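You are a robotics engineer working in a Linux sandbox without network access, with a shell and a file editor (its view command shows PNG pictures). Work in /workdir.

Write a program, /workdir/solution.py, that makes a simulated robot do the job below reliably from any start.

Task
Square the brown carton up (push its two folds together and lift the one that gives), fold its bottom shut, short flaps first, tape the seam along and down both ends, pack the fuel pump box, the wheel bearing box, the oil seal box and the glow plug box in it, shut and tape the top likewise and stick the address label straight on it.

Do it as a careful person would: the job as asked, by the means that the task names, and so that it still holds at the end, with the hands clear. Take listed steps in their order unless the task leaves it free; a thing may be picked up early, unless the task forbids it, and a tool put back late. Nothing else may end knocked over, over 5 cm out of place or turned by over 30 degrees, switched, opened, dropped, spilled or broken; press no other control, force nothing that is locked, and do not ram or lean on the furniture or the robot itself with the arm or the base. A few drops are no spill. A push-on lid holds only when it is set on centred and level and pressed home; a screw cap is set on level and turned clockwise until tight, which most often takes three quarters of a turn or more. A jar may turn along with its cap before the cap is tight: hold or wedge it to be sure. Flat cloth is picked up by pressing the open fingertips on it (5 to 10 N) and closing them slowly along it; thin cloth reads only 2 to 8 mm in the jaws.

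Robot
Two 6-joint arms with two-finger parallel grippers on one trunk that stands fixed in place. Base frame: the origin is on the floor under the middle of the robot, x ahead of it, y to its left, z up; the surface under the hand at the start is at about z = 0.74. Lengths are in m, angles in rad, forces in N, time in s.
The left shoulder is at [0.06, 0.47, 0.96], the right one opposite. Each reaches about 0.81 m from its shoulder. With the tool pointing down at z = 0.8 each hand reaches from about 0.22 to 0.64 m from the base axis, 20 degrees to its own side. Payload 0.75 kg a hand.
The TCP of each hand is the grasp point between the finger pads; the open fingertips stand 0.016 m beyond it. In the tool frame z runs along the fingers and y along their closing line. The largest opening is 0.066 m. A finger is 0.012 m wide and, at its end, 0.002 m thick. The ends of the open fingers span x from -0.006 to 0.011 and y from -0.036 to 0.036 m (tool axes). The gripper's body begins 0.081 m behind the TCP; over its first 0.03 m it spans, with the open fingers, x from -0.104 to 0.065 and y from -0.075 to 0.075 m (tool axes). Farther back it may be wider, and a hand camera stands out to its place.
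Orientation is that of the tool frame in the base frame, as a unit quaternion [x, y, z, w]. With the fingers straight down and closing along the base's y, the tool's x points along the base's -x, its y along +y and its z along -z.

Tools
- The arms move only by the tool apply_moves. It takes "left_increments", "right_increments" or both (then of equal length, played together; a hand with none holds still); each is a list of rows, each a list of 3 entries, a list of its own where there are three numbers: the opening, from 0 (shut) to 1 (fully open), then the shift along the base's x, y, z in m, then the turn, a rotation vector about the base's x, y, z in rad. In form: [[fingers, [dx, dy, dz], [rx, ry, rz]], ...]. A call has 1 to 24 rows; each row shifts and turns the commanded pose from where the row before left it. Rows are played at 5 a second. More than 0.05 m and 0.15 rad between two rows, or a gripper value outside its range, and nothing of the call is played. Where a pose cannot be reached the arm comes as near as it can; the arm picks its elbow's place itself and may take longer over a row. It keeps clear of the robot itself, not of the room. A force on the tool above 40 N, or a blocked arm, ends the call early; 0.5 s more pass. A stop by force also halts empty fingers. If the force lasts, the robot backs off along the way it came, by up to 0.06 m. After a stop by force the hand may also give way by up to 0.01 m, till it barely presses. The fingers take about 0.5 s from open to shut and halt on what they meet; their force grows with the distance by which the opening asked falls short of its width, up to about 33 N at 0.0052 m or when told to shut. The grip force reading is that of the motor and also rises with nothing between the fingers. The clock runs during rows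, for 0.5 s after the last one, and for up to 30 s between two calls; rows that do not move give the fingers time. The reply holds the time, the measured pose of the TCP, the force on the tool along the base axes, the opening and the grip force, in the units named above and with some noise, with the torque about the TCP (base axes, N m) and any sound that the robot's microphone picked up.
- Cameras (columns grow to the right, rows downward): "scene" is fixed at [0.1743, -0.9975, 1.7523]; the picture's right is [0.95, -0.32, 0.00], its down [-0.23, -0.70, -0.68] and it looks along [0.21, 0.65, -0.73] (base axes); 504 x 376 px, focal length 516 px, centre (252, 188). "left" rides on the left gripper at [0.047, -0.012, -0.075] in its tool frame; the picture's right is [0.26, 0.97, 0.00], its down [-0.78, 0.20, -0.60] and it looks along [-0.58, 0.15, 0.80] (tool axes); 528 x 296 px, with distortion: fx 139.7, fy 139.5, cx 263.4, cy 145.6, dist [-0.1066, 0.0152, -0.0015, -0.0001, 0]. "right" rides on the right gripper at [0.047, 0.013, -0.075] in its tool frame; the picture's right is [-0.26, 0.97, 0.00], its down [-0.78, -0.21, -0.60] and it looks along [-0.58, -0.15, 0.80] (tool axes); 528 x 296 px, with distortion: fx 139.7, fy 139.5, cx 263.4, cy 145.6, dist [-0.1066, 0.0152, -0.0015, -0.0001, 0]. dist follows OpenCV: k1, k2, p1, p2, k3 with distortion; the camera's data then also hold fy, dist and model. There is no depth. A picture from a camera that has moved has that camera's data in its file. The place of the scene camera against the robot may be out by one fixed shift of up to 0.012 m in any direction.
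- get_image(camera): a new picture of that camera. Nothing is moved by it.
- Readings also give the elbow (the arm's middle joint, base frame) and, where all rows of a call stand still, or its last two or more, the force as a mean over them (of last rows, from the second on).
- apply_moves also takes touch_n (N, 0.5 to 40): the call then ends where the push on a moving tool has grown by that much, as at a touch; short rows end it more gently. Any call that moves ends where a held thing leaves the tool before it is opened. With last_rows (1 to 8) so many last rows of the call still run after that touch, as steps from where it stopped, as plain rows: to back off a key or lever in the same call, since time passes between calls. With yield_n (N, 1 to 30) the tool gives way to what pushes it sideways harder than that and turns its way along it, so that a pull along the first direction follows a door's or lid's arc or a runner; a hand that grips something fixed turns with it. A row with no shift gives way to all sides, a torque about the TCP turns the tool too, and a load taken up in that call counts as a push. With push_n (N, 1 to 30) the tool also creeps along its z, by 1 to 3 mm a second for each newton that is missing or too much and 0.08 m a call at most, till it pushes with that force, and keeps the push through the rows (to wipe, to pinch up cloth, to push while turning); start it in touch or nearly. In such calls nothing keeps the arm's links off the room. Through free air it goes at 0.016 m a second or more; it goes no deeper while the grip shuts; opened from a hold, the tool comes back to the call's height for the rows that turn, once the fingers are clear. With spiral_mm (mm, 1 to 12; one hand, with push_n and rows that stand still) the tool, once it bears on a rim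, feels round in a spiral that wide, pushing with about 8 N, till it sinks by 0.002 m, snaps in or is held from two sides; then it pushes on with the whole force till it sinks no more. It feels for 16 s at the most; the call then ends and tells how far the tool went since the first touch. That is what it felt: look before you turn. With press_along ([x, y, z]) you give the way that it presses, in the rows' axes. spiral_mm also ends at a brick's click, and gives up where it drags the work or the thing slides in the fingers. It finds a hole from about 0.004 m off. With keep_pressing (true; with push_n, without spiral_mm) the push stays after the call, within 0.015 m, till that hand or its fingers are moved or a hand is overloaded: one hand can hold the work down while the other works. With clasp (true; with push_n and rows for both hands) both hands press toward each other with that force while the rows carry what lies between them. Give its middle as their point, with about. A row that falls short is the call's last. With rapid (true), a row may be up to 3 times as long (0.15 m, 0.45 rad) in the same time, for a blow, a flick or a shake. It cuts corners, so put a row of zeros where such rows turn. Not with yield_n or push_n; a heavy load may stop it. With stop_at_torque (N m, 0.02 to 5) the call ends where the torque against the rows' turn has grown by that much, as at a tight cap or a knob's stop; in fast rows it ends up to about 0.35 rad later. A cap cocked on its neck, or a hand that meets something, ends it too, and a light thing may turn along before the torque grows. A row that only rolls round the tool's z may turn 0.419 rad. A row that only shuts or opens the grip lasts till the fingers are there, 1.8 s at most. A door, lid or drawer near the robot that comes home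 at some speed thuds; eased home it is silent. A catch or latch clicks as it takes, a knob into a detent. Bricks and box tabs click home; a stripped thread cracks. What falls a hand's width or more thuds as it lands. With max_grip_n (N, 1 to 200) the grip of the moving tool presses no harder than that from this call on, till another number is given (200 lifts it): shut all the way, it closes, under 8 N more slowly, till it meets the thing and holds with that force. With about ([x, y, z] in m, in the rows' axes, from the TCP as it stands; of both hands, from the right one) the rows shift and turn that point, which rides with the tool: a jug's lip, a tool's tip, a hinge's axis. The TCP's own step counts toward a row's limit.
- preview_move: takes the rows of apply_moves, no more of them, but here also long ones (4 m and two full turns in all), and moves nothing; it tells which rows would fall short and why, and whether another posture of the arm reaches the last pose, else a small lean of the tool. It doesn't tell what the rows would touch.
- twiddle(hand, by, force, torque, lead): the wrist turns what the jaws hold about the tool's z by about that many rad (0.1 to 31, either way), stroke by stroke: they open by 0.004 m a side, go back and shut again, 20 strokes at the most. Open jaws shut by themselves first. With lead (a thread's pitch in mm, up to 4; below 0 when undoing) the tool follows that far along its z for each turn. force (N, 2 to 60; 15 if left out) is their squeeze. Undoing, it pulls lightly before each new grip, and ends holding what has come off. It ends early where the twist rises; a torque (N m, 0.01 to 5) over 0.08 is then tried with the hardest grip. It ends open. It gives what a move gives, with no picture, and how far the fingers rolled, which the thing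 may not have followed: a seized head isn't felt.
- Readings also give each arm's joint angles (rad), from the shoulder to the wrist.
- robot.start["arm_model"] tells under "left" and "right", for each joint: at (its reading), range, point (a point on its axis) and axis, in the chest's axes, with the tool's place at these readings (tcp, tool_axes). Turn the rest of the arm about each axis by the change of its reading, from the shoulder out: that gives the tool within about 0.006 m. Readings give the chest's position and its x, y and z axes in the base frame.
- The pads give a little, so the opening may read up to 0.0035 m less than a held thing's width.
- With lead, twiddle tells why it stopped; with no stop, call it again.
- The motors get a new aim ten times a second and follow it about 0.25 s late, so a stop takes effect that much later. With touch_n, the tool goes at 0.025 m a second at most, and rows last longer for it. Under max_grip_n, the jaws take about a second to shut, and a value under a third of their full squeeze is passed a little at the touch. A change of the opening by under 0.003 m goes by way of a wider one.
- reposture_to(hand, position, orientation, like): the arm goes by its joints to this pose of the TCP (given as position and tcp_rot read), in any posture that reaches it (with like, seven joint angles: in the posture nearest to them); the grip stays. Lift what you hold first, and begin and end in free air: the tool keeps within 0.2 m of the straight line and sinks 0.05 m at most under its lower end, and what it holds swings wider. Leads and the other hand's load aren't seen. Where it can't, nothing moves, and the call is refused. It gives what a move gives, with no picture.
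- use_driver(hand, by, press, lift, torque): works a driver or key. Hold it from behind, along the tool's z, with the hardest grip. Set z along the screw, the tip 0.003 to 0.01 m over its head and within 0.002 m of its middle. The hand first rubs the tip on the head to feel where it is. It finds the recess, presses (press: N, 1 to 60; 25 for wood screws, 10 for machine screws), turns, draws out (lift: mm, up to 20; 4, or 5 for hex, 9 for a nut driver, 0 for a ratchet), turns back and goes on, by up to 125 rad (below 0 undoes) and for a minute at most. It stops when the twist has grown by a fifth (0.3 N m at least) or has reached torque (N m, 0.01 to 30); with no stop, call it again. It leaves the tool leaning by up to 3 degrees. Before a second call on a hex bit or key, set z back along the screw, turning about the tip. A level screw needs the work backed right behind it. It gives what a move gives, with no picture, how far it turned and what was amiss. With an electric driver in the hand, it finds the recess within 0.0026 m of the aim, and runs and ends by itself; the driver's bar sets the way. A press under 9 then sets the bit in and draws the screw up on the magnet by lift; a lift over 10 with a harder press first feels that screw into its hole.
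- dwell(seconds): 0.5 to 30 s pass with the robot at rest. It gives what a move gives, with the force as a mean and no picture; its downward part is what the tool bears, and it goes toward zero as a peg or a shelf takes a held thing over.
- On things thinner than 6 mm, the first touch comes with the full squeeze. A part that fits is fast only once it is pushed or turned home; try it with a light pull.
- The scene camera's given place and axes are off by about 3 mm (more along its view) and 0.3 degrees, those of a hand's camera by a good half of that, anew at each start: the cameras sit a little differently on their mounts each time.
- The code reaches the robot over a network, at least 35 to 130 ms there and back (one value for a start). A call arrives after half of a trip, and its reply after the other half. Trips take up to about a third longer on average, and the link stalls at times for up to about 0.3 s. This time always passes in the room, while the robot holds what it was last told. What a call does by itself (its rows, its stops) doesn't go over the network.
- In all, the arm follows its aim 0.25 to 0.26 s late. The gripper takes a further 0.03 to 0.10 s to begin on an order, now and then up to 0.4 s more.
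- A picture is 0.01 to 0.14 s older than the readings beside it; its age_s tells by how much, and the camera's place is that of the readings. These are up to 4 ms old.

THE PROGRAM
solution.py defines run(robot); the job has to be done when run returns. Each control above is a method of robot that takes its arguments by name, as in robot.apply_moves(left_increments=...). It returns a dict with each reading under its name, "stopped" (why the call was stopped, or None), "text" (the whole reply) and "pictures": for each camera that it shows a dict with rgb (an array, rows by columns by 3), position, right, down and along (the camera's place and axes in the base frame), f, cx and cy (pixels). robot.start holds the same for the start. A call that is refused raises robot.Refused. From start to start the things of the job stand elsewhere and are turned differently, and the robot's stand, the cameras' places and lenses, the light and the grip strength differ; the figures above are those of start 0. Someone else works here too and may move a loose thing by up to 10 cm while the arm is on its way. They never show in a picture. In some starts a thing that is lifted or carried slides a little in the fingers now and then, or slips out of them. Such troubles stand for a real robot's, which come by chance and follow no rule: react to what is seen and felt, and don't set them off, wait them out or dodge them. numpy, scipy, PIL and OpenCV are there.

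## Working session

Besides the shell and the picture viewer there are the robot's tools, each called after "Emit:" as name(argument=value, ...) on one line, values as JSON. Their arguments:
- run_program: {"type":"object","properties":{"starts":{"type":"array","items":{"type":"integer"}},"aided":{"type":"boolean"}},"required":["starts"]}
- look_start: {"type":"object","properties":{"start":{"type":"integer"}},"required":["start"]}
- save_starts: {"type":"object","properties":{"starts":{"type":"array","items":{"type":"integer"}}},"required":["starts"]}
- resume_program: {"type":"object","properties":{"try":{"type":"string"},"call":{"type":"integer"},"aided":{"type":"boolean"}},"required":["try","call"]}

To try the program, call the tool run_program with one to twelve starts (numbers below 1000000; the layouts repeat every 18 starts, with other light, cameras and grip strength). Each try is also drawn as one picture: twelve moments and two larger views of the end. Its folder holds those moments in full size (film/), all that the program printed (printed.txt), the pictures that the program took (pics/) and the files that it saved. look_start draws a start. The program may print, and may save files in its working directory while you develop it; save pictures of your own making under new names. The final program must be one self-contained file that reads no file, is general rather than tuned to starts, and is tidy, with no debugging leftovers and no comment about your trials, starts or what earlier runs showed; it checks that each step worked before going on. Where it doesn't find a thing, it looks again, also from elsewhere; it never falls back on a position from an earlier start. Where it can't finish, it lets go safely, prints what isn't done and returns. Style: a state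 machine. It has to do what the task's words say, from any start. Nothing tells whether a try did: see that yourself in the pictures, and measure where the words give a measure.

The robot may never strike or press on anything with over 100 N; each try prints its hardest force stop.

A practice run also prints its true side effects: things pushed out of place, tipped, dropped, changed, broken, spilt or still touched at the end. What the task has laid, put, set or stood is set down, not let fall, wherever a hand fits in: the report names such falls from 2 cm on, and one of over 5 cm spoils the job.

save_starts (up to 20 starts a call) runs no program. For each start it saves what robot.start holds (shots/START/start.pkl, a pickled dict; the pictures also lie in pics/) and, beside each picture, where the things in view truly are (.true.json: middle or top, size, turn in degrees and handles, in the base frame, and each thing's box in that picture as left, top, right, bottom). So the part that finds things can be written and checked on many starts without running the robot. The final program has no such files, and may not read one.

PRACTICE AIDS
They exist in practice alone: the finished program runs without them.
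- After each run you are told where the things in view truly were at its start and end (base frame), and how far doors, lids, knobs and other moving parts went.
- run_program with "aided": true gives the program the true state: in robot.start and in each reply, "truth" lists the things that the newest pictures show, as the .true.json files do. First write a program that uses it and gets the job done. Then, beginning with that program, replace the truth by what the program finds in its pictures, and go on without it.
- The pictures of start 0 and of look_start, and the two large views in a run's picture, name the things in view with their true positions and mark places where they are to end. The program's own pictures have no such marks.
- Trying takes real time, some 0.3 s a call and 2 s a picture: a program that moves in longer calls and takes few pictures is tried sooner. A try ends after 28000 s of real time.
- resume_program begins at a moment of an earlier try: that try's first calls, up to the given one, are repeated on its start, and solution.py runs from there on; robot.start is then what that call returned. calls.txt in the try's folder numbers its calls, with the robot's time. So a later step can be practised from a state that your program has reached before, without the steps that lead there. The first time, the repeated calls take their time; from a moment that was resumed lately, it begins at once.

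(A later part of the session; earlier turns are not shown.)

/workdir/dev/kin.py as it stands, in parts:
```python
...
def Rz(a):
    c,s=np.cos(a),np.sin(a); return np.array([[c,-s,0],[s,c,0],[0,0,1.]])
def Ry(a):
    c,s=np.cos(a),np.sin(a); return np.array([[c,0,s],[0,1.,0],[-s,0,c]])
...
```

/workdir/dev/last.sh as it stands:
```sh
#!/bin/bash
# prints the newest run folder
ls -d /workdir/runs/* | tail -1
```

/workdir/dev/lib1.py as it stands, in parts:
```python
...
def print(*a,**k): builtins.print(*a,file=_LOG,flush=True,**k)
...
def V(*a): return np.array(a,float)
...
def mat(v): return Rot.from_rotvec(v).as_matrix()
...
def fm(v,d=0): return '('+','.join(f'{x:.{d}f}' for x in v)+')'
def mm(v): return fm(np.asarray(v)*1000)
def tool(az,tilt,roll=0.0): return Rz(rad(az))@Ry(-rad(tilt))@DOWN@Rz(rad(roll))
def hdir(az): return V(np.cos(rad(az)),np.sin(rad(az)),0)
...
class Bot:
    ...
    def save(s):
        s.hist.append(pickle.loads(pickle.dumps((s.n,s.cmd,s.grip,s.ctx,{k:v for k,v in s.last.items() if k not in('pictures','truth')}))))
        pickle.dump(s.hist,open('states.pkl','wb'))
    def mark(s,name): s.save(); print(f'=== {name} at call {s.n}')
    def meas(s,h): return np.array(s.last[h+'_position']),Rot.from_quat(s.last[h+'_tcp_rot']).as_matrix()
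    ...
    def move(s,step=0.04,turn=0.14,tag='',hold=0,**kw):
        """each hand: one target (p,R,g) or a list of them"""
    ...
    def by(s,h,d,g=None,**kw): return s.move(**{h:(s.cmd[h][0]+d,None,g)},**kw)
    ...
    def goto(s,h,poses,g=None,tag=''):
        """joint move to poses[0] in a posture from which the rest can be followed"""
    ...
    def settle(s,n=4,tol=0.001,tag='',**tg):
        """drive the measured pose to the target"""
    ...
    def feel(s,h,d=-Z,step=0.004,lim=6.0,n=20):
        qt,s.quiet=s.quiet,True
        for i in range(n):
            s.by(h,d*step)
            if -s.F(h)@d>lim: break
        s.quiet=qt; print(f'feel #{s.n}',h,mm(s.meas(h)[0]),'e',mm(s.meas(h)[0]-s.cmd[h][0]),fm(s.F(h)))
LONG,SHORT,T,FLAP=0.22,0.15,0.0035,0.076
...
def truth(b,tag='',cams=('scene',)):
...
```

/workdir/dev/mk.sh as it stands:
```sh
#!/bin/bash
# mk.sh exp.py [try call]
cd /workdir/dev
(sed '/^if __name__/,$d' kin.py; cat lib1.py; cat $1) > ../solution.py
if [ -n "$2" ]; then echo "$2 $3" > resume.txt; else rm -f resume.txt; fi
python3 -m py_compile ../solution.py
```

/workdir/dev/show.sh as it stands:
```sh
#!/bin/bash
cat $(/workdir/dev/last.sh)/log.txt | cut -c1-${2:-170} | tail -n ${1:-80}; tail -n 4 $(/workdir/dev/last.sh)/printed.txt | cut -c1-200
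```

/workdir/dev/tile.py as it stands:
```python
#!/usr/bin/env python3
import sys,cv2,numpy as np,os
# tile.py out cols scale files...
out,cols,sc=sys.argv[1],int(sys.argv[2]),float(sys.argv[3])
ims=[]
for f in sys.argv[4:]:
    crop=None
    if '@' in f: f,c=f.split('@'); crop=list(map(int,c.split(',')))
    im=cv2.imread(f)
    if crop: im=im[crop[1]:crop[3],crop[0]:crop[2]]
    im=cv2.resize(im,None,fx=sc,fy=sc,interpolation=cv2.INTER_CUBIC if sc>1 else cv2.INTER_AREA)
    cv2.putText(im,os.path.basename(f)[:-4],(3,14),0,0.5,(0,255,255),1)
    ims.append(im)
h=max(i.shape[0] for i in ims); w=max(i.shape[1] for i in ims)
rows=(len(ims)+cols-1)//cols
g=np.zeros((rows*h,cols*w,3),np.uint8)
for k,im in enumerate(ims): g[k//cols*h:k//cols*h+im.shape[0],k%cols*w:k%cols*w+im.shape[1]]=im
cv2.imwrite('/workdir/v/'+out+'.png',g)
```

Emit:
resume_program(try="040_start1", call=186, aided=true)

```text
start 1: the program ran to its end; ended at 302 s after 26 calls; force stops 0; side effects: sp carton is still touched; sp carton back bottom is still touched; sp carton front bottom is still touched; picture: runs/041_start1/film.png
truly, at the start (base frame, m): brown carton middle [0.425, -0.127, 0.742], turned -90.0 degrees; fuel pump box middle [0.378, 0.225, 0.76], turned -78.0 degrees; brown carton inside top [0.38, -0.127, 0.818], turned -90.0 degrees; wheel bearing box middle [0.574, 0.017, 0.752], turned 171.0 degrees; oil seal box middle [0.428, 0.103, 0.756], turned -112.0 degrees; glow plug box middle [0.301, 0.192, 0.754], turned -104.0 degrees; address label middle [0.56, 0.133, 0.815], turned -90.0 degrees; brown carton back wall middle [0.425, -0.277, 0.751], turned to 178.0 degrees (shut 90.0, open 0.0); brown carton back top flap middle [0.514, -0.277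, 0.751], turned to 0.0 degrees (shut 90.0, open 0.0); brown carton back bottom flap middle [0.336, -0.277, 0.751], turned to 0.0 degrees (shut 90.0, open 0.0); brown carton front top flap middle [0.514, -0.127, 0.742], turned to 0.0 degrees (shut 90.0, open 0.0); brown carton left wall middle [0.425, -0.092, 0.748], turned to 2.0 degrees (shut 90.0, open 0.0); brown carton left top flap middle [0.51, -0.092, 0.748], turned to 0.0 degrees (shut 90.0, open 0.0); brown carton front bottom flap middle [0.336, -0.127, 0.742], turned to 0.0 degrees (shut 90.0, open 0.0); brown carton left bottom flap middle [0.34, -0.092, 0.748], turned to 0.0 degrees (shut 90.0, open 0.0); red tape gun middle [0.464, -0.543, 0.769], turned 10.0 degrees
truly, at the end (base frame, m): brown carton middle [0.346, -0.063, 0.866], turned 179.0 degrees; fuel pump box middle [0.378, 0.225, 0.76], turned -78.0 degrees; brown carton inside top [0.344, -0.14, 0.91], turned 179.0 degrees; wheel bearing box middle [0.574, 0.02, 0.752], turned 173.0 degrees; oil seal box middle [0.428, 0.103, 0.756], turned -112.0 degrees; glow plug box middle [0.301, 0.192, 0.754], turned -104.0 degrees; address label middle [0.56, 0.133, 0.815], turned -90.0 degrees; brown carton right wall middle [0.231, -0.137, 0.866], turned to 89.2 degrees (shut 90.0, open 0.0); brown carton back bottom flap middle [0.341, -0.179, 0.919], turned to 86.5 degrees (shut 90.0, open 0.0); brown carton front bottom flap middle [0.345, -0.101, 0.919], turned to 86.4 degrees (shut 90.0, open 0.0); brown carton back wall middle [0.341, -0.217, 0.866], turned to 90.8 degrees (shut 90.0, open 0.0); brown carton left bottom flap middle [0.417, -0.141, 0.913], turned to 89.5 degrees (shut 90.0, open 0.0); brown carton right top flap middle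 [0.232, -0.137, 0.781], turned to 0.7 degrees (shut 90.0, open 0.0); brown carton back top flap middle [0.341, -0.21, 0.777], turned to 9.2 degrees (shut 90.0, open 0.0); brown carton front top flap middle [0.346, -0.058, 0.777], turned to -6.6 degrees (shut 90.0, open 0.0); brown carton left wall middle [0.455, -0.142, 0.866], turned to 89.2 degrees (shut 90.0, open 0.0)
truly, parts that move: brown carton back wall turns from 90 (shut) to 0 (open) degrees: 178 at the start, 90 to 178 on the way, 90.8 at the end; brown carton back top flap turns from 90 (shut) to 0 (open) degrees: 0 at the start, -7.8 to 9.2 on the way, 9.2 at the end; brown carton back bottom flap turns from 90 (shut) to 0 (open) degrees: 0 at the start, -8.5 to 90.2 on the way, 86.5 at the end; brown carton front top flap turns from 90 (shut) to 0 (open) degrees: 0 at the start, -6.6 to 9.2 on the way, -6.6 at the end; brown carton left wall turns from 90 (shut) to 0 (open) degrees: 2 at the start, 2 to 90 on the way, 89.2 at the end; brown carton left top flap turns from 90 (shut) to 0 (open) degrees: 0 at the start, 0 to 0 on the way, 0 at the end; brown carton front bottom flap turns from 90 (shut) to 0 (open) degrees: 0 at the start, -1.4 to 90.3 on the way, 86.4 at the end; brown carton left bottom flap turns from 90 (shut) to 0 (open) degrees: 0 at the start, 0 to 90 on the way, 89.5 at the end
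```

```bash
cd /workdir; rm v/a.png; dev/show.sh 48; L=$(dev/last.sh); python3 dev/tile.py a 3 1.3 $(ls $L/pics/*scene.png | tail -5 | sed 's/$/@200,0,440,240/') $(ls $L/pics/*left.png | tail -1| sed 's/$/@140,0,380,240/')
```

```text
 #187 l (284,-20,1040) e(0,-3,-16) r(2,1,-0) F(2,-3,0) w0.0 
 #188 r J (343,-239,1040) e(1,-3,-6) q(0.85,0.28,1.35,-0.34,1.93,-2.29) margin 0.21
 #189 r (343,-239,1040) e(0,-2,-6) r(-1,1,-0) F(-2,-1,-0) w0.0 
 #191 r settled 0 off(2,-1,-1) r(-0,0,-0) F(2,0,1)
feel #196 right (343,-238,993) e (1,-2,1) (0,0,6)
 #197 r (345,-200,992) e(1,-4,10) r(-0,-1,-0) F(-2,-2,18) w0.0 
   TRUTH 20 #198 o(350,-126,866) u(-1.00,0.04,0.00) az178 w(0.00,-0.00,1.00) th=88.1 bb=13 bt=-8 fb=49 ft=2 lb=88 lt=-1 rb=85 [10 1]
 #199 r (348,-168,957) e(3,-8,1) r(-1,0,-1) F(-2,-4,8) w0.0 
   TRUTH 53 #200 o(348,-130,866) u(-1.00,0.04,0.00) az178 w(0.00,-0.00,1.00) th=89.7 bb=54 bt=-2 fb=49 ft=5 lb=87 lt=-1 rb=87 [10 0]
 #201 r (349,-154,933) e(4,-4,8) r(-0,-1,-1) F(-1,-2,14) w0.0 
   TRUTH 90 #202 o(349,-123,866) u(-1.00,0.04,0.00) az178 w(0.00,0.00,1.00) th=90.0 bb=90 bt=-2 fb=51 ft=9 lb=90 lt=-1 rb=90 [10 1]
 #204 r (343,-167,1030) e(-1,2,-18) r(-2,1,0) F(-0,0,-2) w0.0 
   TRUTH free #205 o(346,-125,866) u(-1.00,0.04,-0.00) az178 w(-0.00,0.00,1.00) th=89.3 bb=51 fb=51 ft=2 lb=88 lt=-1 rb=88 [10 1]
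=== raked back at call 205
 #206 r (347,-317,1089) e(3,2,-9) r(-1,1,-0) F(1,3,2) w0.0 
 #207 l J (288,-126,1000) e(1,5,-14) q(1.13,0.46,1.46,-2.23,-0.29,0.55) margin 0.21
 #208 l (289,-130,982) e(2,1,-7) r(1,0,0) F(1,0,2) w0.0 
 #209 l settled 0 off(1,1,1) r(0,0,0) F(1,-0,2)
 #210 l (290,-136,936) e(5,-5,27) r(-3,-1,0) F(0,3,18) w0.0 
   TRUTH bar #212 o(343,-140,866) u(-1.00,0.02,-0.00) az179 w(-0.00,-0.00,1.00) th=89.2 bb=86 bt=9 fb=86 ft=-7 lb=90 lt=-1 rb=90 [10 1]
=== bar at call 212
```

View /workdir/v/a.png

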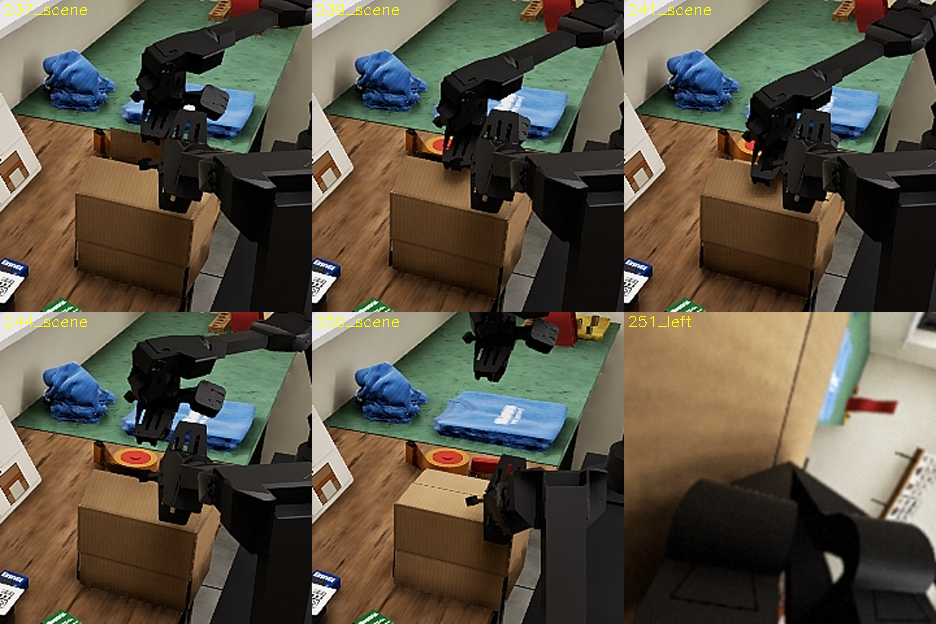

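```bash
cd /workdir; ls -t v | head -40; ls runs | tr '\n' ' '; ls runs/02[0-2]*/pics | tr '\n' ' '
```

```text
a.png
out.png
b.png
h.png
gun.png
card.png
s0.png
grid1.png
grid0.png
002_start1 003_start1 004_start1 005_start1 006_start1 007_start1 008_start0 009_start16 010_start16 011_start16 012_start16 013_start16 014_start16 015_start16 016_start16 017_start1 018_start1 019_start1 020_start1 021_start1 022_start1 023_start1 024_start1 025_start1 026_start1 027_start1 028_start1 029_start1 030_start1 031_start1 032_start1 033_start1 034_start1 035_start1 036_start1 037_start1 038_start1 039_start1 040_start1 041_start1 runs/020_start1/pics: 030_scene.json 030_scene.png 035_scene.json 035_scene.png 036_left.json 036_left.png 039_scene.json 039_scene.png 040_left.json 040_left.png 043_scene.json 043_scene.png 044_left.json 044_left.png 047_scene.json 047_scene.png 048_left.json 048_left.png 050_scene.json 050_scene.png 051_left.json 051_left.png  runs/021_start1/pics: 034_scene.json 034_scene.png 037_scene.json 037_scene.png 040_scene.json 040_scene.png 042_scene.json 042_scene.png 043_left.json 043_left.png 045_scene.json 045_scene.png 048_scene.json 048_scene.png 051_scene.json 051_scene.png 053_scene.json 053_scene.png 054_left.json 054_left.png 056_scene.json 056_scene.png 059_scene.json 059_scene.png 062_scene.json 062_scene.png 064_scene.json 064_scene.png 065_left.json 065_left.png  runs/022_start1/pics: 033_left.json 033_left.png 034_scene.json 034_scene.png 036_left.json 036_left.png 040_scene.json 040_scene.png 043_scene.json 043_scene.png 044_left.json 044_left.png 047_scene.json 047_scene.png 048_left.json 048_left.png 050_scene.json 050_scene.png 051_left.json 051_left.png 053_scene.json 053_scene.png 056_scene.json 056_scene.png 057_left.json 057_left.png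 060_scene.json 060_scene.png 061_left.json 061_left.png 063_scene.json 063_scene.png 064_left.json 064_left.png 
```

View /workdir/v/gun.png

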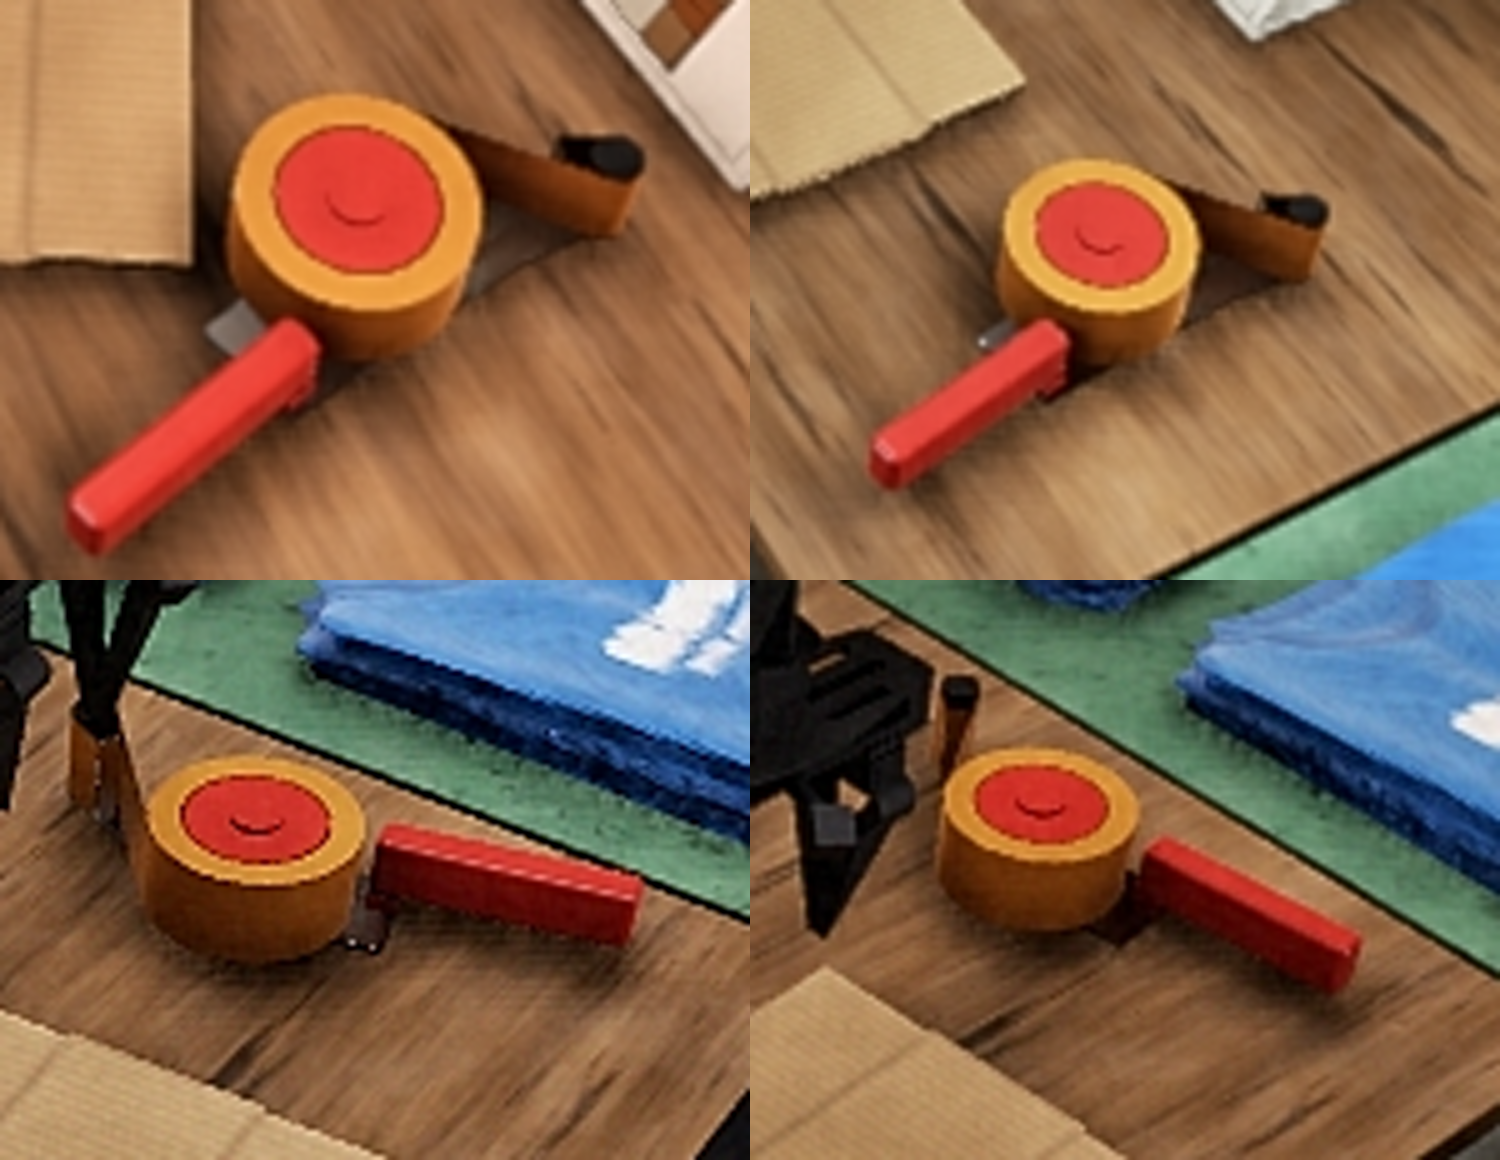

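View /workdir/v/card.png

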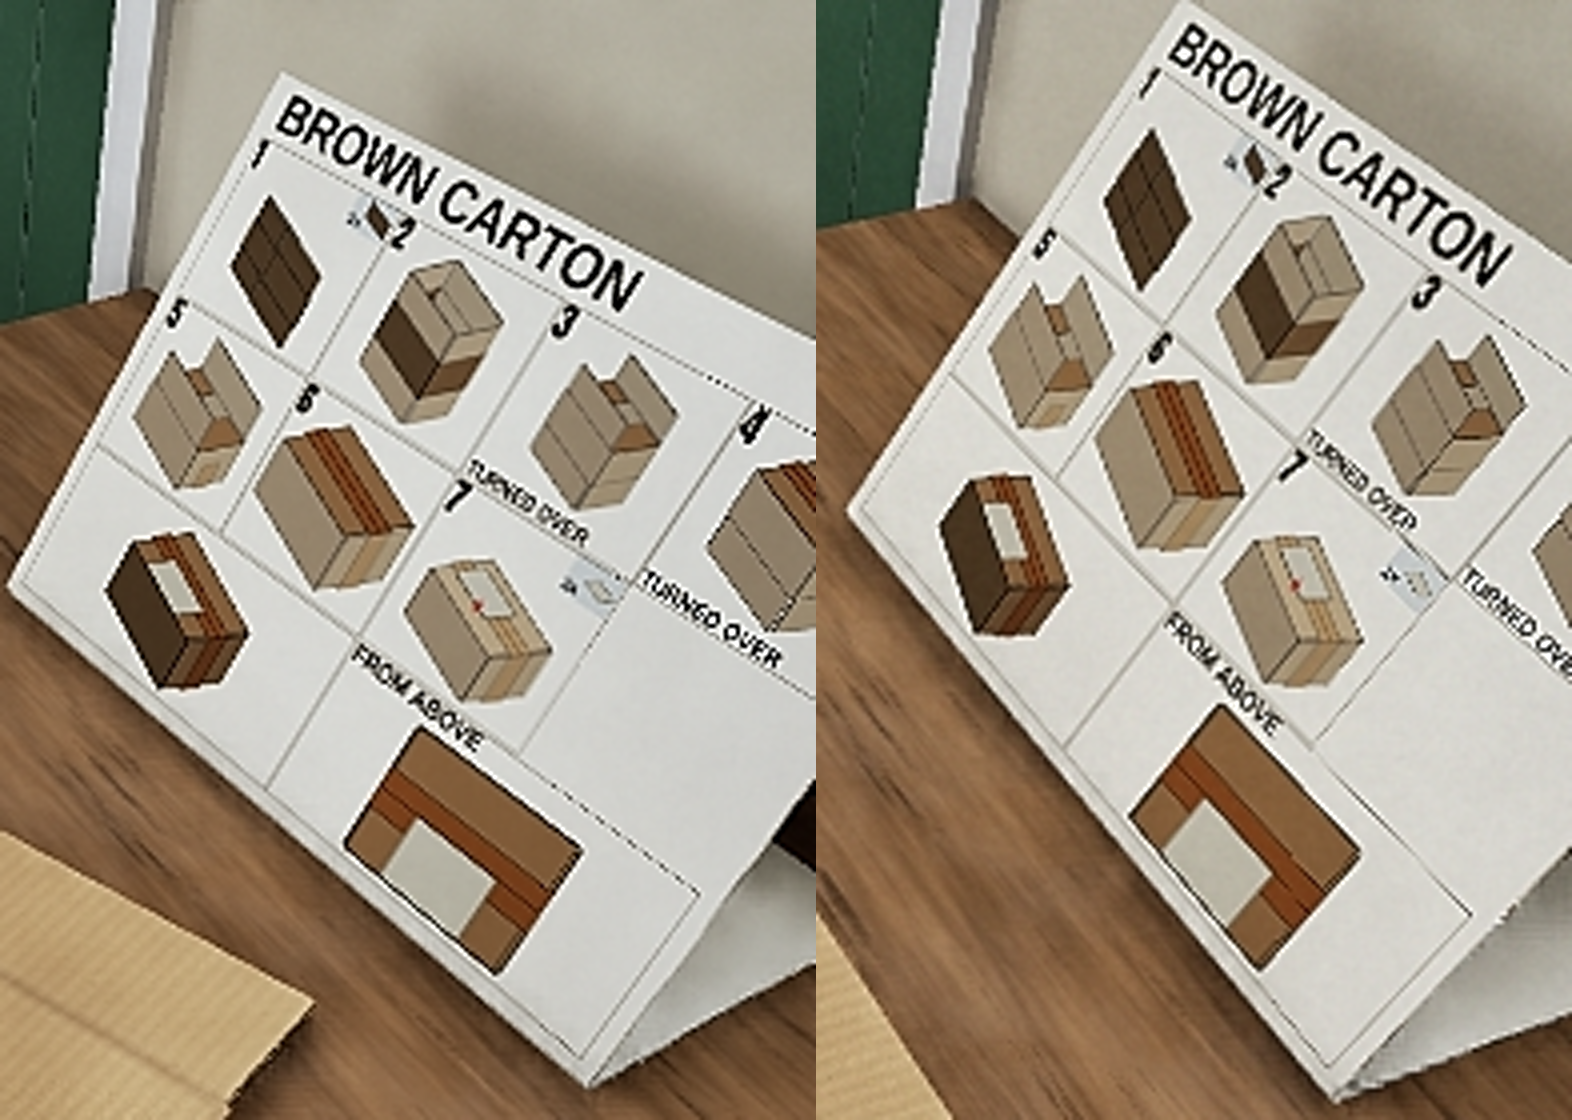

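```bash
cd /workdir; cat > dev/s3.py <<'E'
GOFF=tool(90,62,180).T@V(-0.021,-0.019,-0.193)
def gunpose(p,gam):
    R=Ry(-rad(gam))@tool(90,66,180); return (np.asarray(p)-R@GOFF,R)
def guninfo(b,tag='',cams=('scene',)):
    c=truth(b,tag,cams)
    for n,t in b.things.items():
        if 'tape' in n: print('   GUN',n,{k:v for k,v in t.items() if k not in('box','size','name')})
    p,R=b.meas('right'); print('      roller',mm(p+R@GOFF),'T',fm(b.last['right_torque'],2))
    return c
def st_gun(b,g=(0.464,-0.543,10),at=-0.045):
    R=tool(g[2],0); P=V(g[0],g[1],0.769)+Rz(rad(g[2]))@V(at,-0.017,0)
    path=[(P+Z*0.2,R),(V(0.45,-0.5,1.08),R),(V(0.47,-0.38,1.14),tool(-90,0)),gunpose(V(0.45,-0.25,0.98),0)]
    b.goto('right',[(P+Z*0.1,R),(P,R)]+path,1.0)
    b.move(right=(P+Z*0.05,)); b.settle(right=(P+Z*0.045,R),n=2); b.by('right',-Z*0.045,step=0.012); b.settle(right=(P,R),n=1)
    b.move(right=(None,None,0.0),hold=2)
    b.move(right=path[:1],step=0.015); b.move(right=path[1:],turn=0.08,step=0.02); guninfo(b,'up',('scene','right')); b.mark('gun up')
E
cat dev/s3.py > dev/g7.py; cat >> dev/g7.py <<'E'
def run(robot):
    b=Bot(robot); st_gun(b)
    y=-0.141
    def to(x,z,gam,**k): b.move(right=gunpose(V(x,y,z),gam),**k)
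    to(0.44,0.98,20,step=0.02); guninfo(b,'above',('scene','left'))
    to(0.44,0.945,20,step=0.01); b.feel('right',lim=3); guninfo(b,'touch',('scene','left')); b.mark('touch')
    b.by('right',-Z*0.01); b.by('right',-X*0.04,step=0.006); guninfo(b,'drag',('scene','left'))
    b.by('right',-X*0.03,step=0.006); guninfo(b,'drag',('scene','left'))
E
dev/mk.sh g7.py 041_start1 212
```

```text
(no output)
```

Emit:
resume_program(try="041_start1", call=212, aided=true)

```text
start 1: the program ran to its end; ended at 334 s after 27 calls; force stops 0; side effects: sp carton back bottom is still touched; sp gun is still touched; sp carton is still touched; picture: runs/042_start1/film.png
truly, at the start (base frame, m): brown carton middle [0.425, -0.127, 0.742], turned -90.0 degrees; fuel pump box middle [0.378, 0.225, 0.76], turned -78.0 degrees; brown carton inside top [0.38, -0.127, 0.818], turned -90.0 degrees; wheel bearing box middle [0.574, 0.017, 0.752], turned 171.0 degrees; oil seal box middle [0.428, 0.103, 0.756], turned -112.0 degrees; glow plug box middle [0.301, 0.192, 0.754], turned -104.0 degrees; address label middle [0.56, 0.133, 0.815], turned -90.0 degrees; brown carton back wall middle [0.425, -0.277, 0.751], turned to 178.0 degrees (shut 90.0, open 0.0); brown carton back top flap middle [0.514, -0.277, 0.751], turned to 0.0 degrees (shut 90.0, open 0.0); brown carton back bottom flap middle [0.336, -0.277, 0.751], turned to 0.0 degrees (shut 90.0, open 0.0); brown carton front top flap middle [0.514, -0.127, 0.742], turned to 0.0 degrees (shut 90.0, open 0.0); brown carton left wall middle [0.425, -0.092, 0.748], turned to 2.0 degrees (shut 90.0, open 0.0); brown carton left top flap middle [0.51, -0.092, 0.748], turned to 0.0 degrees (shut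 90.0, open 0.0); brown carton front bottom flap middle [0.336, -0.127, 0.742], turned to 0.0 degrees (shut 90.0, open 0.0); brown carton left bottom flap middle [0.34, -0.092, 0.748], turned to 0.0 degrees (shut 90.0, open 0.0); red tape gun middle [0.464, -0.543, 0.769], turned 10.0 degrees
truly, at the end (base frame, m): brown carton middle [0.343, -0.063, 0.866], turned -180.0 degrees; fuel pump box middle [0.378, 0.225, 0.76], turned -78.0 degrees; brown carton inside top [0.343, -0.14, 0.91], turned -180.0 degrees; wheel bearing box middle [0.574, 0.02, 0.752], turned 173.0 degrees; oil seal box middle [0.428, 0.103, 0.756], turned -112.0 degrees; glow plug box middle [0.301, 0.192, 0.754], turned -104.0 degrees; address label middle [0.56, 0.133, 0.815], turned -90.0 degrees; brown carton right bottom flap middle [0.268, -0.141, 0.912], turned to 90.0 degrees (shut 90.0, open 0.0); brown carton right wall middle [0.23, -0.141, 0.866], turned to 88.9 degrees (shut 90.0, open 0.0); red tape gun middle [0.363, -0.122, 1.079], turned 37.0 degrees; brown carton back bottom flap middle [0.341, -0.179, 0.916], turned to 90.3 degrees (shut 90.0, open 0.0); brown carton front bottom flap middle [0.343, -0.101, 0.916], turned to 90.3 degrees (shut 90.0, open 0.0); brown carton right top flap middle [0.231, -0.14, 0.781], turned to 0.7 degrees (shut 90.0, open 0.0); brown carton front top flap middle [0.343, -0.058, 0.777], turned to -7.0 degrees (shut 90.0, open 0.0)
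truly, parts that move: brown carton back wall turns from 90 (shut) to 0 (open) degrees: 178 at the start, 90 to 178 on the way, 91.1 at the end; brown carton back top flap turns from 90 (shut) to 0 (open) degrees: 0 at the start, -7.8 to 9.2 on the way, 9.1 at the end; brown carton back bottom flap turns from 90 (shut) to 0 (open) degrees: 0 at the start, -8.4 to 90.3 on the way, 90.3 at the end; brown carton front top flap turns from 90 (shut) to 0 (open) degrees: 0 at the start, -7 to 9.2 on the way, -7 at the end; brown carton left wall turns from 90 (shut) to 0 (open) degrees: 2 at the start, 2 to 90 on the way, 89.3 at the end; brown carton left top flap turns from 90 (shut) to 0 (open) degrees: 0 at the start, 0 to 0 on the way, 0 at the end; brown carton front bottom flap turns from 90 (shut) to 0 (open) degrees: 0 at the start, 0 to 90.3 on the way, 90.3 at the end; brown carton left bottom flap turns from 90 (shut) to 0 (open) degrees: 0 at the start, 0 to 89.9 on the way, 89.6 at the end
```

```bash
cd /workdir; rm v/a.png; dev/show.sh 48 200; L=$(dev/last.sh); python3 dev/tile.py a 4 1.6 $(ls $L/pics/*scene.png | tail -4 | sed 's/$/@200,0,440,240/') $(ls $L/pics/*left.png | tail -4| sed 's/$/@170,0,410,240/')
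```

```text
 #213 r J (422,-566,867) e(-1,2,-2) q(-0.26,0.24,1.93,-0.00,0.98,-0.45) margin 0.21
 #214 r (421,-565,865) e(-1,2,-4) r(0,1,0) F(0,1,1) w65.6 
 #215 r (421,-565,817) e(-2,2,-2) r(0,0,0) F(-0,0,1) w65.6 
 #217 r settled 1 off(-2,0,-1) r(0,1,-0) F(-1,0,1)
 #218 r (424,-568,772) e(-2,2,-1) r(0,1,0) F(1,-0,1) w65.6 
 #219 r settled 0 off(2,-1,-0) r(0,0,0) F(1,0,2)
 #220 r (424,-568,768) e(-1,1,-3) r(0,0,0) F(1,0,3) w21.6 
 #221 r (416,-567,950) e(-7,1,-19) r(1,3,0) F(-0,0,-6) w21.6 
 #223 r (478,-246,1149) e(7,-1,-25) r(-2,3,-0) F(6,0,-3) w21.6 
   TRUTH up #225 o(343,-139,866) u(-1.00,0.01,0.00) az179 w(0.00,-0.00,1.00) th=89.1 bb=88 bt=9 fb=88 ft=-7 lb=90 lt=-1 rb=90 [10 1]
   GUN red tape gun {'centre': [0.495, -0.232, 1.095], 'yaw': 92.0, 'tilt': 104, 'foot_top_z': [0.939, 1.252], 'handles': [[0.478, -0.255, 1.186]]}
      roller (447,-258,957) T (-0.14,0.12,0.00)
=== gun up at call 225
 #226 r (399,-135,1147) e(5,1,-22) r(-2,3,0) F(3,1,-4) w21.6 
   TRUTH above #228 o(343,-139,866) u(-1.00,0.01,0.00) az179 w(0.00,-0.00,1.00) th=89.1 bb=88 bt=9 fb=88 ft=-7 lb=90 lt=-1 rb=90 [7 1]
   GUN red tape gun {'centre': [0.433, -0.121, 1.103], 'yaw': 37.0, 'tilt': 103, 'foot_top_z': [0.935, 1.271], 'handles': [[0.386, -0.145, 1.182]]}
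      roller (436,-146,956) T (-0.08,0.19,0.04)
 #229 r (397,-136,1124) e(4,-0,-11) r(-1,2,-0) F(3,0,1) w21.6 
feel #230 right (397,-135,1123) e (3,0,-8) (2,0,3)
   TRUTH touch #232 o(343,-140,866) u(-1.00,0.01,0.00) az179 w(0.00,-0.00,1.00) th=89.0 bb=90 bt=9 fb=90 ft=-7 lb=90 lt=-1 rb=90 [7 1]
   GUN red tape gun {'centre': [0.431, -0.121, 1.079], 'yaw': 37.0, 'tilt': 104, 'foot_top_z': [0.911, 1.247], 'handles': [[0.382, -0.146, 1.157]]}
      roller (439,-143,932) T (0.01,0.04,0.05)
=== touch at call 232
 #233 r (396,-135,1122) e(3,0,1) r(0,0,-0) F(2,-1,7) w21.6 
 #234 r (359,-137,1121) e(5,-1,0) r(0,-0,-0) F(2,-0,6) w21.6 
   TRUTH drag #236 o(342,-140,866) u(-1.00,-0.00,0.00) az-180 w(0.00,-0.00,1.00) th=89.0 bb=90 bt=9 fb=90 ft=-7 lb=90 lt=-1 rb=90 [7 1]
   GUN red tape gun {'centre': [0.394, -0.122, 1.079], 'yaw': 37.0, 'tilt': 105, 'foot_top_z': [0.911, 1.246], 'handles': [[0.343, -0.148, 1.155]]}
      roller (406,-142,932) T (0.10,-0.25,-0.01)
 #237 r (329,-137,1121) e(5,-1,1) r(0,-0,-0) F(3,1,4) w21.6 
   TRUTH drag #239 o(342,-140,866) u(-1.00,-0.01,0.00) az-180 w(0.00,-0.00,1.00) th=88.9 bb=90 bt=9 fb=90 ft=-7 lb=90 lt=-1 rb=90 [7 1]
   GUN red tape gun {'centre': [0.364, -0.122, 1.079], 'yaw': 37.0, 'tilt': 104, 'foot_top_z': [0.911, 1.246], 'handles': [[0.313, -0.148, 1.155]]}
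      roller (375,-143,932) T (0.15,-0.22,0.00)
```

View /workdir/v/a.png

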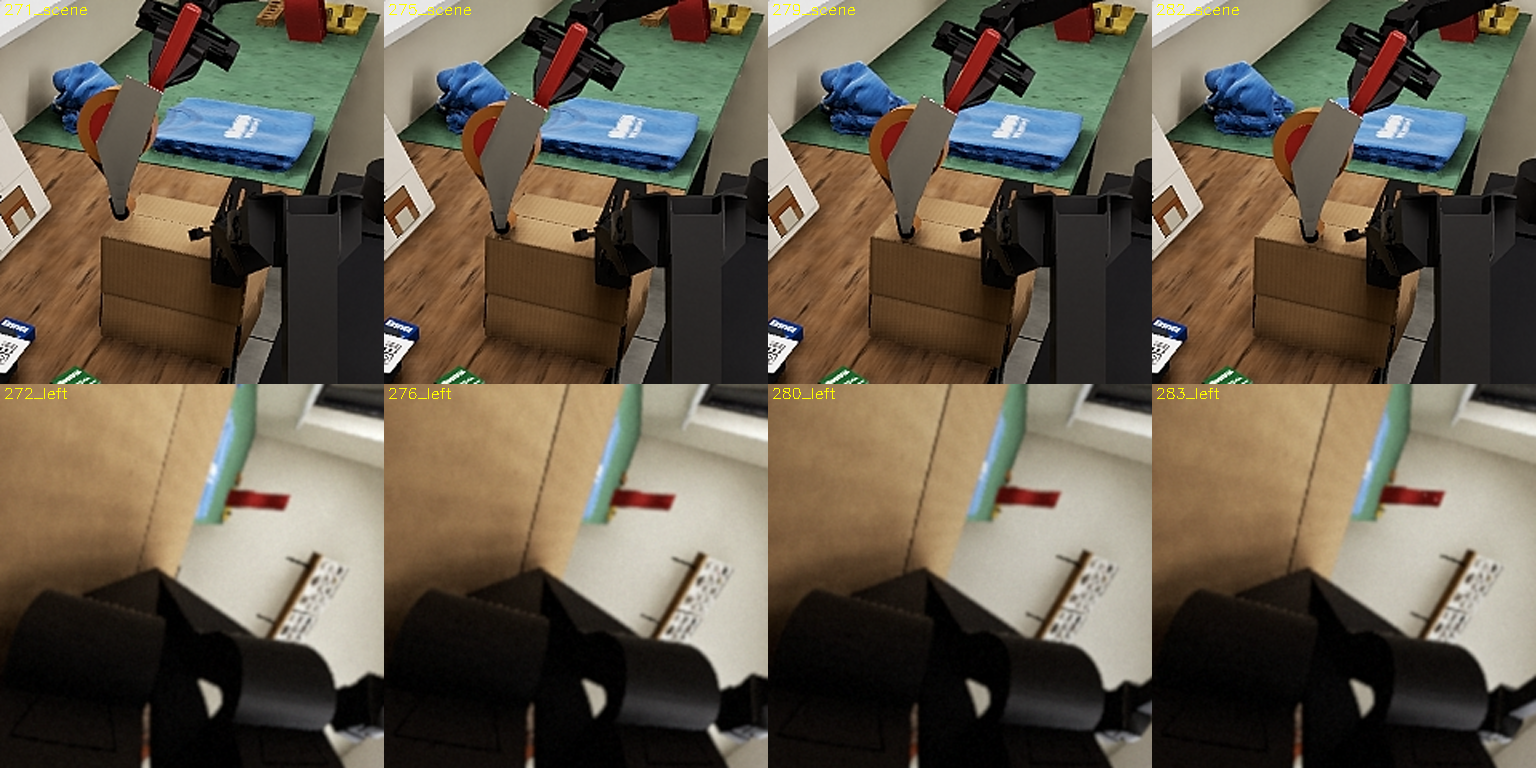

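```bash
cd /workdir; cat > dev/s3.py <<'E'
ROLLER=V(0.142,-0.051,0.0); HANDLE=V(-0.0934,-0.017,0)
def gunaxes(gam,way=-1,az=0.0):
    """X to the nose, Y trailing; gam: the handle's lean toward the travel"""
    t=hdir(az)*way; x=-Z*np.cos(rad(gam))-t*np.sin(rad(gam)); y=-t*np.cos(rad(gam))+Z*np.sin(rad(gam))
    return np.column_stack([x,y,np.cross(x,y)])
def guninfo(b,tag='',cams=('scene',),fit=True):
    c=truth(b,tag,cams); p,R=b.meas('right')
    for n,t in b.things.items():
        if n=='red tape gun':
            o=np.array(t['centre']); G0=R@b.ctx['G'][1]
            def res(x):
                G=mat(x)@G0; return np.r_[(o+G@HANDLE-t['handles'][0])*1000,(deg(np.arccos(G[2,2]))-t['tilt'])*1.5,x*2]
            G=mat(least_squares(res,np.zeros(3)).x)@G0
            if fit: b.ctx['G']=(R.T@(o+G@ROLLER-p),R.T@G); b.save()
            print(f"   GUN roller {mm(o+G@ROLLER)} X{fm(G[:,0],2)} Z{fm(G[:,2],2)} in hand {mm(R.T@(o+G@ROLLER-p))} pivot {deg(np.arcsin((R.T@G)[2,0])):.0f} T{fm(b.last['right_torque'],2)}")
        elif 'tape' in n: print('   TAPE',t)
    return c
def gunpose(b,p,G):
    o,A=b.ctx['G']; R=G@A.T; return (np.asarray(p)-R@o,R)
E
cat dev/s3.py > dev/g7.py; cat >> dev/g7.py <<'E'
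def run(robot):
    b=Bot(robot); b.ctx['G']=(None,tool(90,76,180).T@gunaxes(0)); guninfo(b)
    y=-0.141
    def to(x,z,gam,**k): b.move(right=gunpose(b,V(x,y,z),gunaxes(gam)),**k)
    to(0.44,0.98,30,step=0.02); guninfo(b,'above')
    to(0.44,0.945,30,step=0.01); b.feel('right',lim=3); guninfo(b,'touch'); b.mark('touch')
    b.by('right',-Z*0.01); b.by('right',-X*0.04,step=0.006); guninfo(b,'drag',('scene','left'))
    b.by('right',-X*0.03,step=0.006); guninfo(b,'drag',('scene','left','right'))
E
dev/mk.sh g7.py 042_start1 225
```

```text
(no output)
```

Emit:
resume_program(try="042_start1", call=225, aided=true)

```text
start 1: the program ran to its end; ended at 336 s after 16 calls; force stops 0; side effects: sp carton back bottom is still touched; sp gun is still touched; sp carton is still touched; picture: runs/043_start1/film.png
truly, at the start (base frame, m): brown carton middle [0.425, -0.127, 0.742], turned -90.0 degrees; fuel pump box middle [0.378, 0.225, 0.76], turned -78.0 degrees; brown carton inside top [0.38, -0.127, 0.818], turned -90.0 degrees; wheel bearing box middle [0.574, 0.017, 0.752], turned 171.0 degrees; oil seal box middle [0.428, 0.103, 0.756], turned -112.0 degrees; glow plug box middle [0.301, 0.192, 0.754], turned -104.0 degrees; address label middle [0.56, 0.133, 0.815], turned -90.0 degrees; brown carton back wall middle [0.425, -0.277, 0.751], turned to 178.0 degrees (shut 90.0, open 0.0); brown carton back top flap middle [0.514, -0.277, 0.751], turned to 0.0 degrees (shut 90.0, open 0.0); brown carton back bottom flap middle [0.336, -0.277, 0.751], turned to 0.0 degrees (shut 90.0, open 0.0); brown carton front top flap middle [0.514, -0.127, 0.742], turned to 0.0 degrees (shut 90.0, open 0.0); brown carton left wall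 middle [0.425, -0.092, 0.748], turned to 2.0 degrees (shut 90.0, open 0.0); brown carton left top flap middle [0.51, -0.092, 0.748], turned to 0.0 degrees (shut 90.0, open 0.0); brown carton front bottom flap middle [0.336, -0.127, 0.742], turned to 0.0 degrees (shut 90.0, open 0.0); brown carton left bottom flap middle [0.34, -0.092, 0.748], turned to 0.0 degrees (shut 90.0, open 0.0); red tape gun middle [0.464, -0.543, 0.769], turned 10.0 degrees
truly, at the end (base frame, m): brown carton middle [0.342, -0.062, 0.866], turned -179.0 degrees; fuel pump box middle [0.378, 0.225, 0.76], turned -78.0 degrees; brown carton inside top [0.343, -0.139, 0.91], turned -179.0 degrees; wheel bearing box middle [0.574, 0.02, 0.752], turned 173.0 degrees; oil seal box middle [0.428, 0.103, 0.756], turned -112.0 degrees; glow plug box middle [0.301, 0.192, 0.754], turned -104.0 degrees; address label middle [0.56, 0.133, 0.815], turned -90.0 degrees; brown carton right bottom flap middle [0.268, -0.141, 0.912], turned to 90.0 degrees (shut 90.0, open 0.0); brown carton right wall middle [0.23, -0.141, 0.866], turned to 88.9 degrees (shut 90.0, open 0.0); red tape gun middle [0.349, -0.143, 1.076], turned 0.0 degrees; brown carton back bottom flap middle [0.341, -0.178, 0.916], turned to 90.3 degrees (shut 90.0, open 0.0); brown carton front bottom flap middle [0.342, -0.101, 0.916], turned to 90.3 degrees (shut 90.0, open 0.0); brown carton right top flap middle [0.23, -0.14, 0.781], turned to 0.7 degrees (shut 90.0, open 0.0); brown carton front top flap middle [0.342, -0.058, 0.777], turned to -6.2 degrees (shut 90.0, open 0.0)
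truly, parts that move: brown carton back wall turns from 90 (shut) to 0 (open) degrees: 178 at the start, 90.8 to 178 on the way, 91.1 at the end; brown carton back top flap turns from 90 (shut) to 0 (open) degrees: 0 at the start, 0 to 9.2 on the way, 9.1 at the end; brown carton back bottom flap turns from 90 (shut) to 0 (open) degrees: 0 at the start, 0 to 90.3 on the way, 90.3 at the end; brown carton front top flap turns from 90 (shut) to 0 (open) degrees: 0 at the start, -6.7 to 0 on the way, -6.2 at the end; brown carton left wall turns from 90 (shut) to 0 (open) degrees: 2 at the start, 2 to 89.2 on the way, 89.2 at the end; brown carton left top flap turns from 90 (shut) to 0 (open) degrees: 0 at the start, 0 to 0 on the way, 0 at the end; brown carton front bottom flap turns from 90 (shut) to 0 (open) degrees: 0 at the start, 0 to 90.3 on the way, 90.3 at the end; brown carton left bottom flap turns from 90 (shut) to 0 (open) degrees: 0 at the start, 0 to 89.6 on the way, 89.6 at the end
```

```bash
cd /workdir; rm v/a.png; dev/show.sh 48 200 | grep -v TRUTH; L=$(dev/last.sh); python3 dev/tile.py a 3 2.5 $(ls $L/pics/*scene.png | tail -3 | sed 's/$/@220,40,400,220/')  $(ls $L/pics/*right.png | tail -1| sed 's/$/@170,0,350,180/')
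```

```text
   GUN roller (444,-199,957) X(-0.00,0.24,-0.97) Z(0.02,-0.97,-0.24) in hand (-153,-25,127) pivot 40 T(-0.14,0.12,0.00)
 #227 r (373,-139,1148) e(3,2,-20) r(-2,3,0) F(4,2,-3) w21.6 
   GUN roller (432,-145,958) X(0.45,-0.03,-0.89) Z(0.01,-1.00,0.03) in hand (-152,-24,126) pivot 40 T(-0.01,0.26,0.03)
 #229 r (374,-141,1118) e(3,-1,-14) r(-1,2,-0) F(3,1,-0) w21.6 
      NOTE heard: rip
feel #232 right (374,-141,1116) e (3,-0,-4) (2,1,5)
   GUN roller (441,-142,929) X(0.49,-0.01,-0.87) Z(-0.02,-1.00,0.00) in hand (-151,-25,125) pivot 40 T(-0.06,-0.15,-0.02)
=== touch at call 233
 #234 r (373,-141,1114) e(2,-0,5) r(0,-1,-0) F(0,0,8) w21.6 
      NOTE heard: rip
 #235 r (337,-142,1111) e(6,-2,2) r(-0,-1,-0) F(1,0,6) w21.6 
   GUN roller (413,-143,929) X(0.54,-0.00,-0.84) Z(-0.00,-1.00,-0.00) in hand (-151,-19,126) pivot 40 T(-0.06,-0.54,-0.06)
      NOTE heard: rip
 #238 r (307,-142,1111) e(6,-2,1) r(-0,-1,-0) F(2,-1,5) w21.6 
   GUN roller (384,-144,929) X(0.54,-0.01,-0.84) Z(-0.02,-1.00,0.00) in hand (-151,-19,125) pivot 40 T(-0.13,-0.51,-0.05)
```

View /workdir/v/a.png

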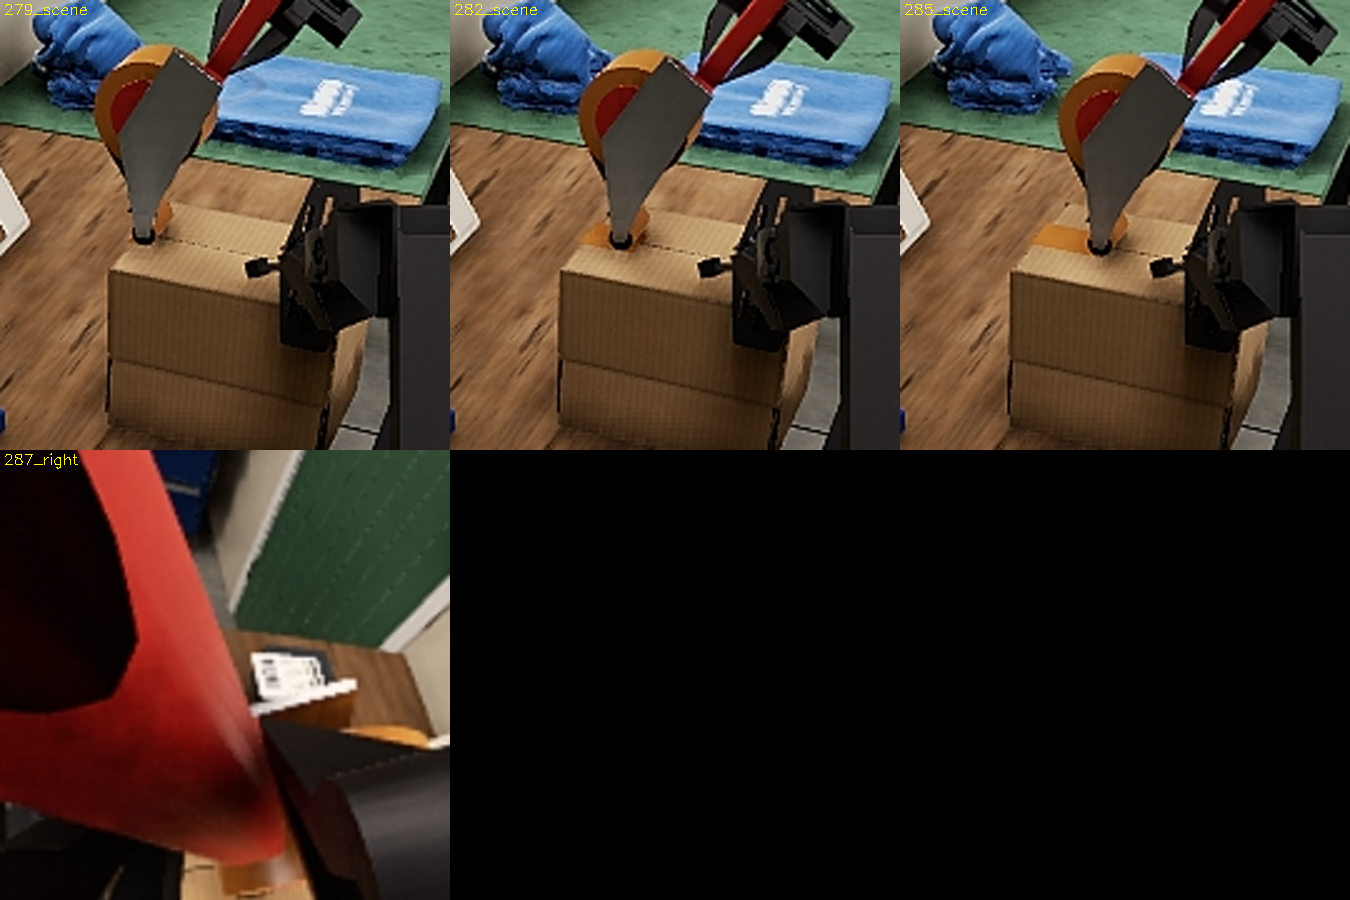

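```bash
cd /workdir; cat dev/s3.py > dev/g7.py; cat >> dev/g7.py <<'E'
def run(robot):
    b=Bot(robot); y=-0.141
    def to(x,z,gam,**k): b.move(right=gunpose(b,V(x,y,z),gunaxes(gam)),**k)
    b.move(left=[(b.cmd['left'][0]+Z*0.07,),(V(0.33,0.02,0.98),tool(-85,85,0))],step=0.02,turn=0.1); guninfo(b,'left off',('scene','left')); b.mark('left off')
    print([k for k in b.last])
    b.by('right',-X*0.05,step=0.006); guninfo(b,'drag',('left',))
    b.by('right',Z*0.035,step=0.006); guninfo(b,'lift',('left',))
    b.by('right',Z*0.03,step=0.006); guninfo(b,'lift',('left',))
    b.by('right',Z*0.03-X*0.03,step=0.006); guninfo(b,'lift',('left','scene'))
E
dev/mk.sh g7.py 043_start1 238
```

```text
(no output)
```

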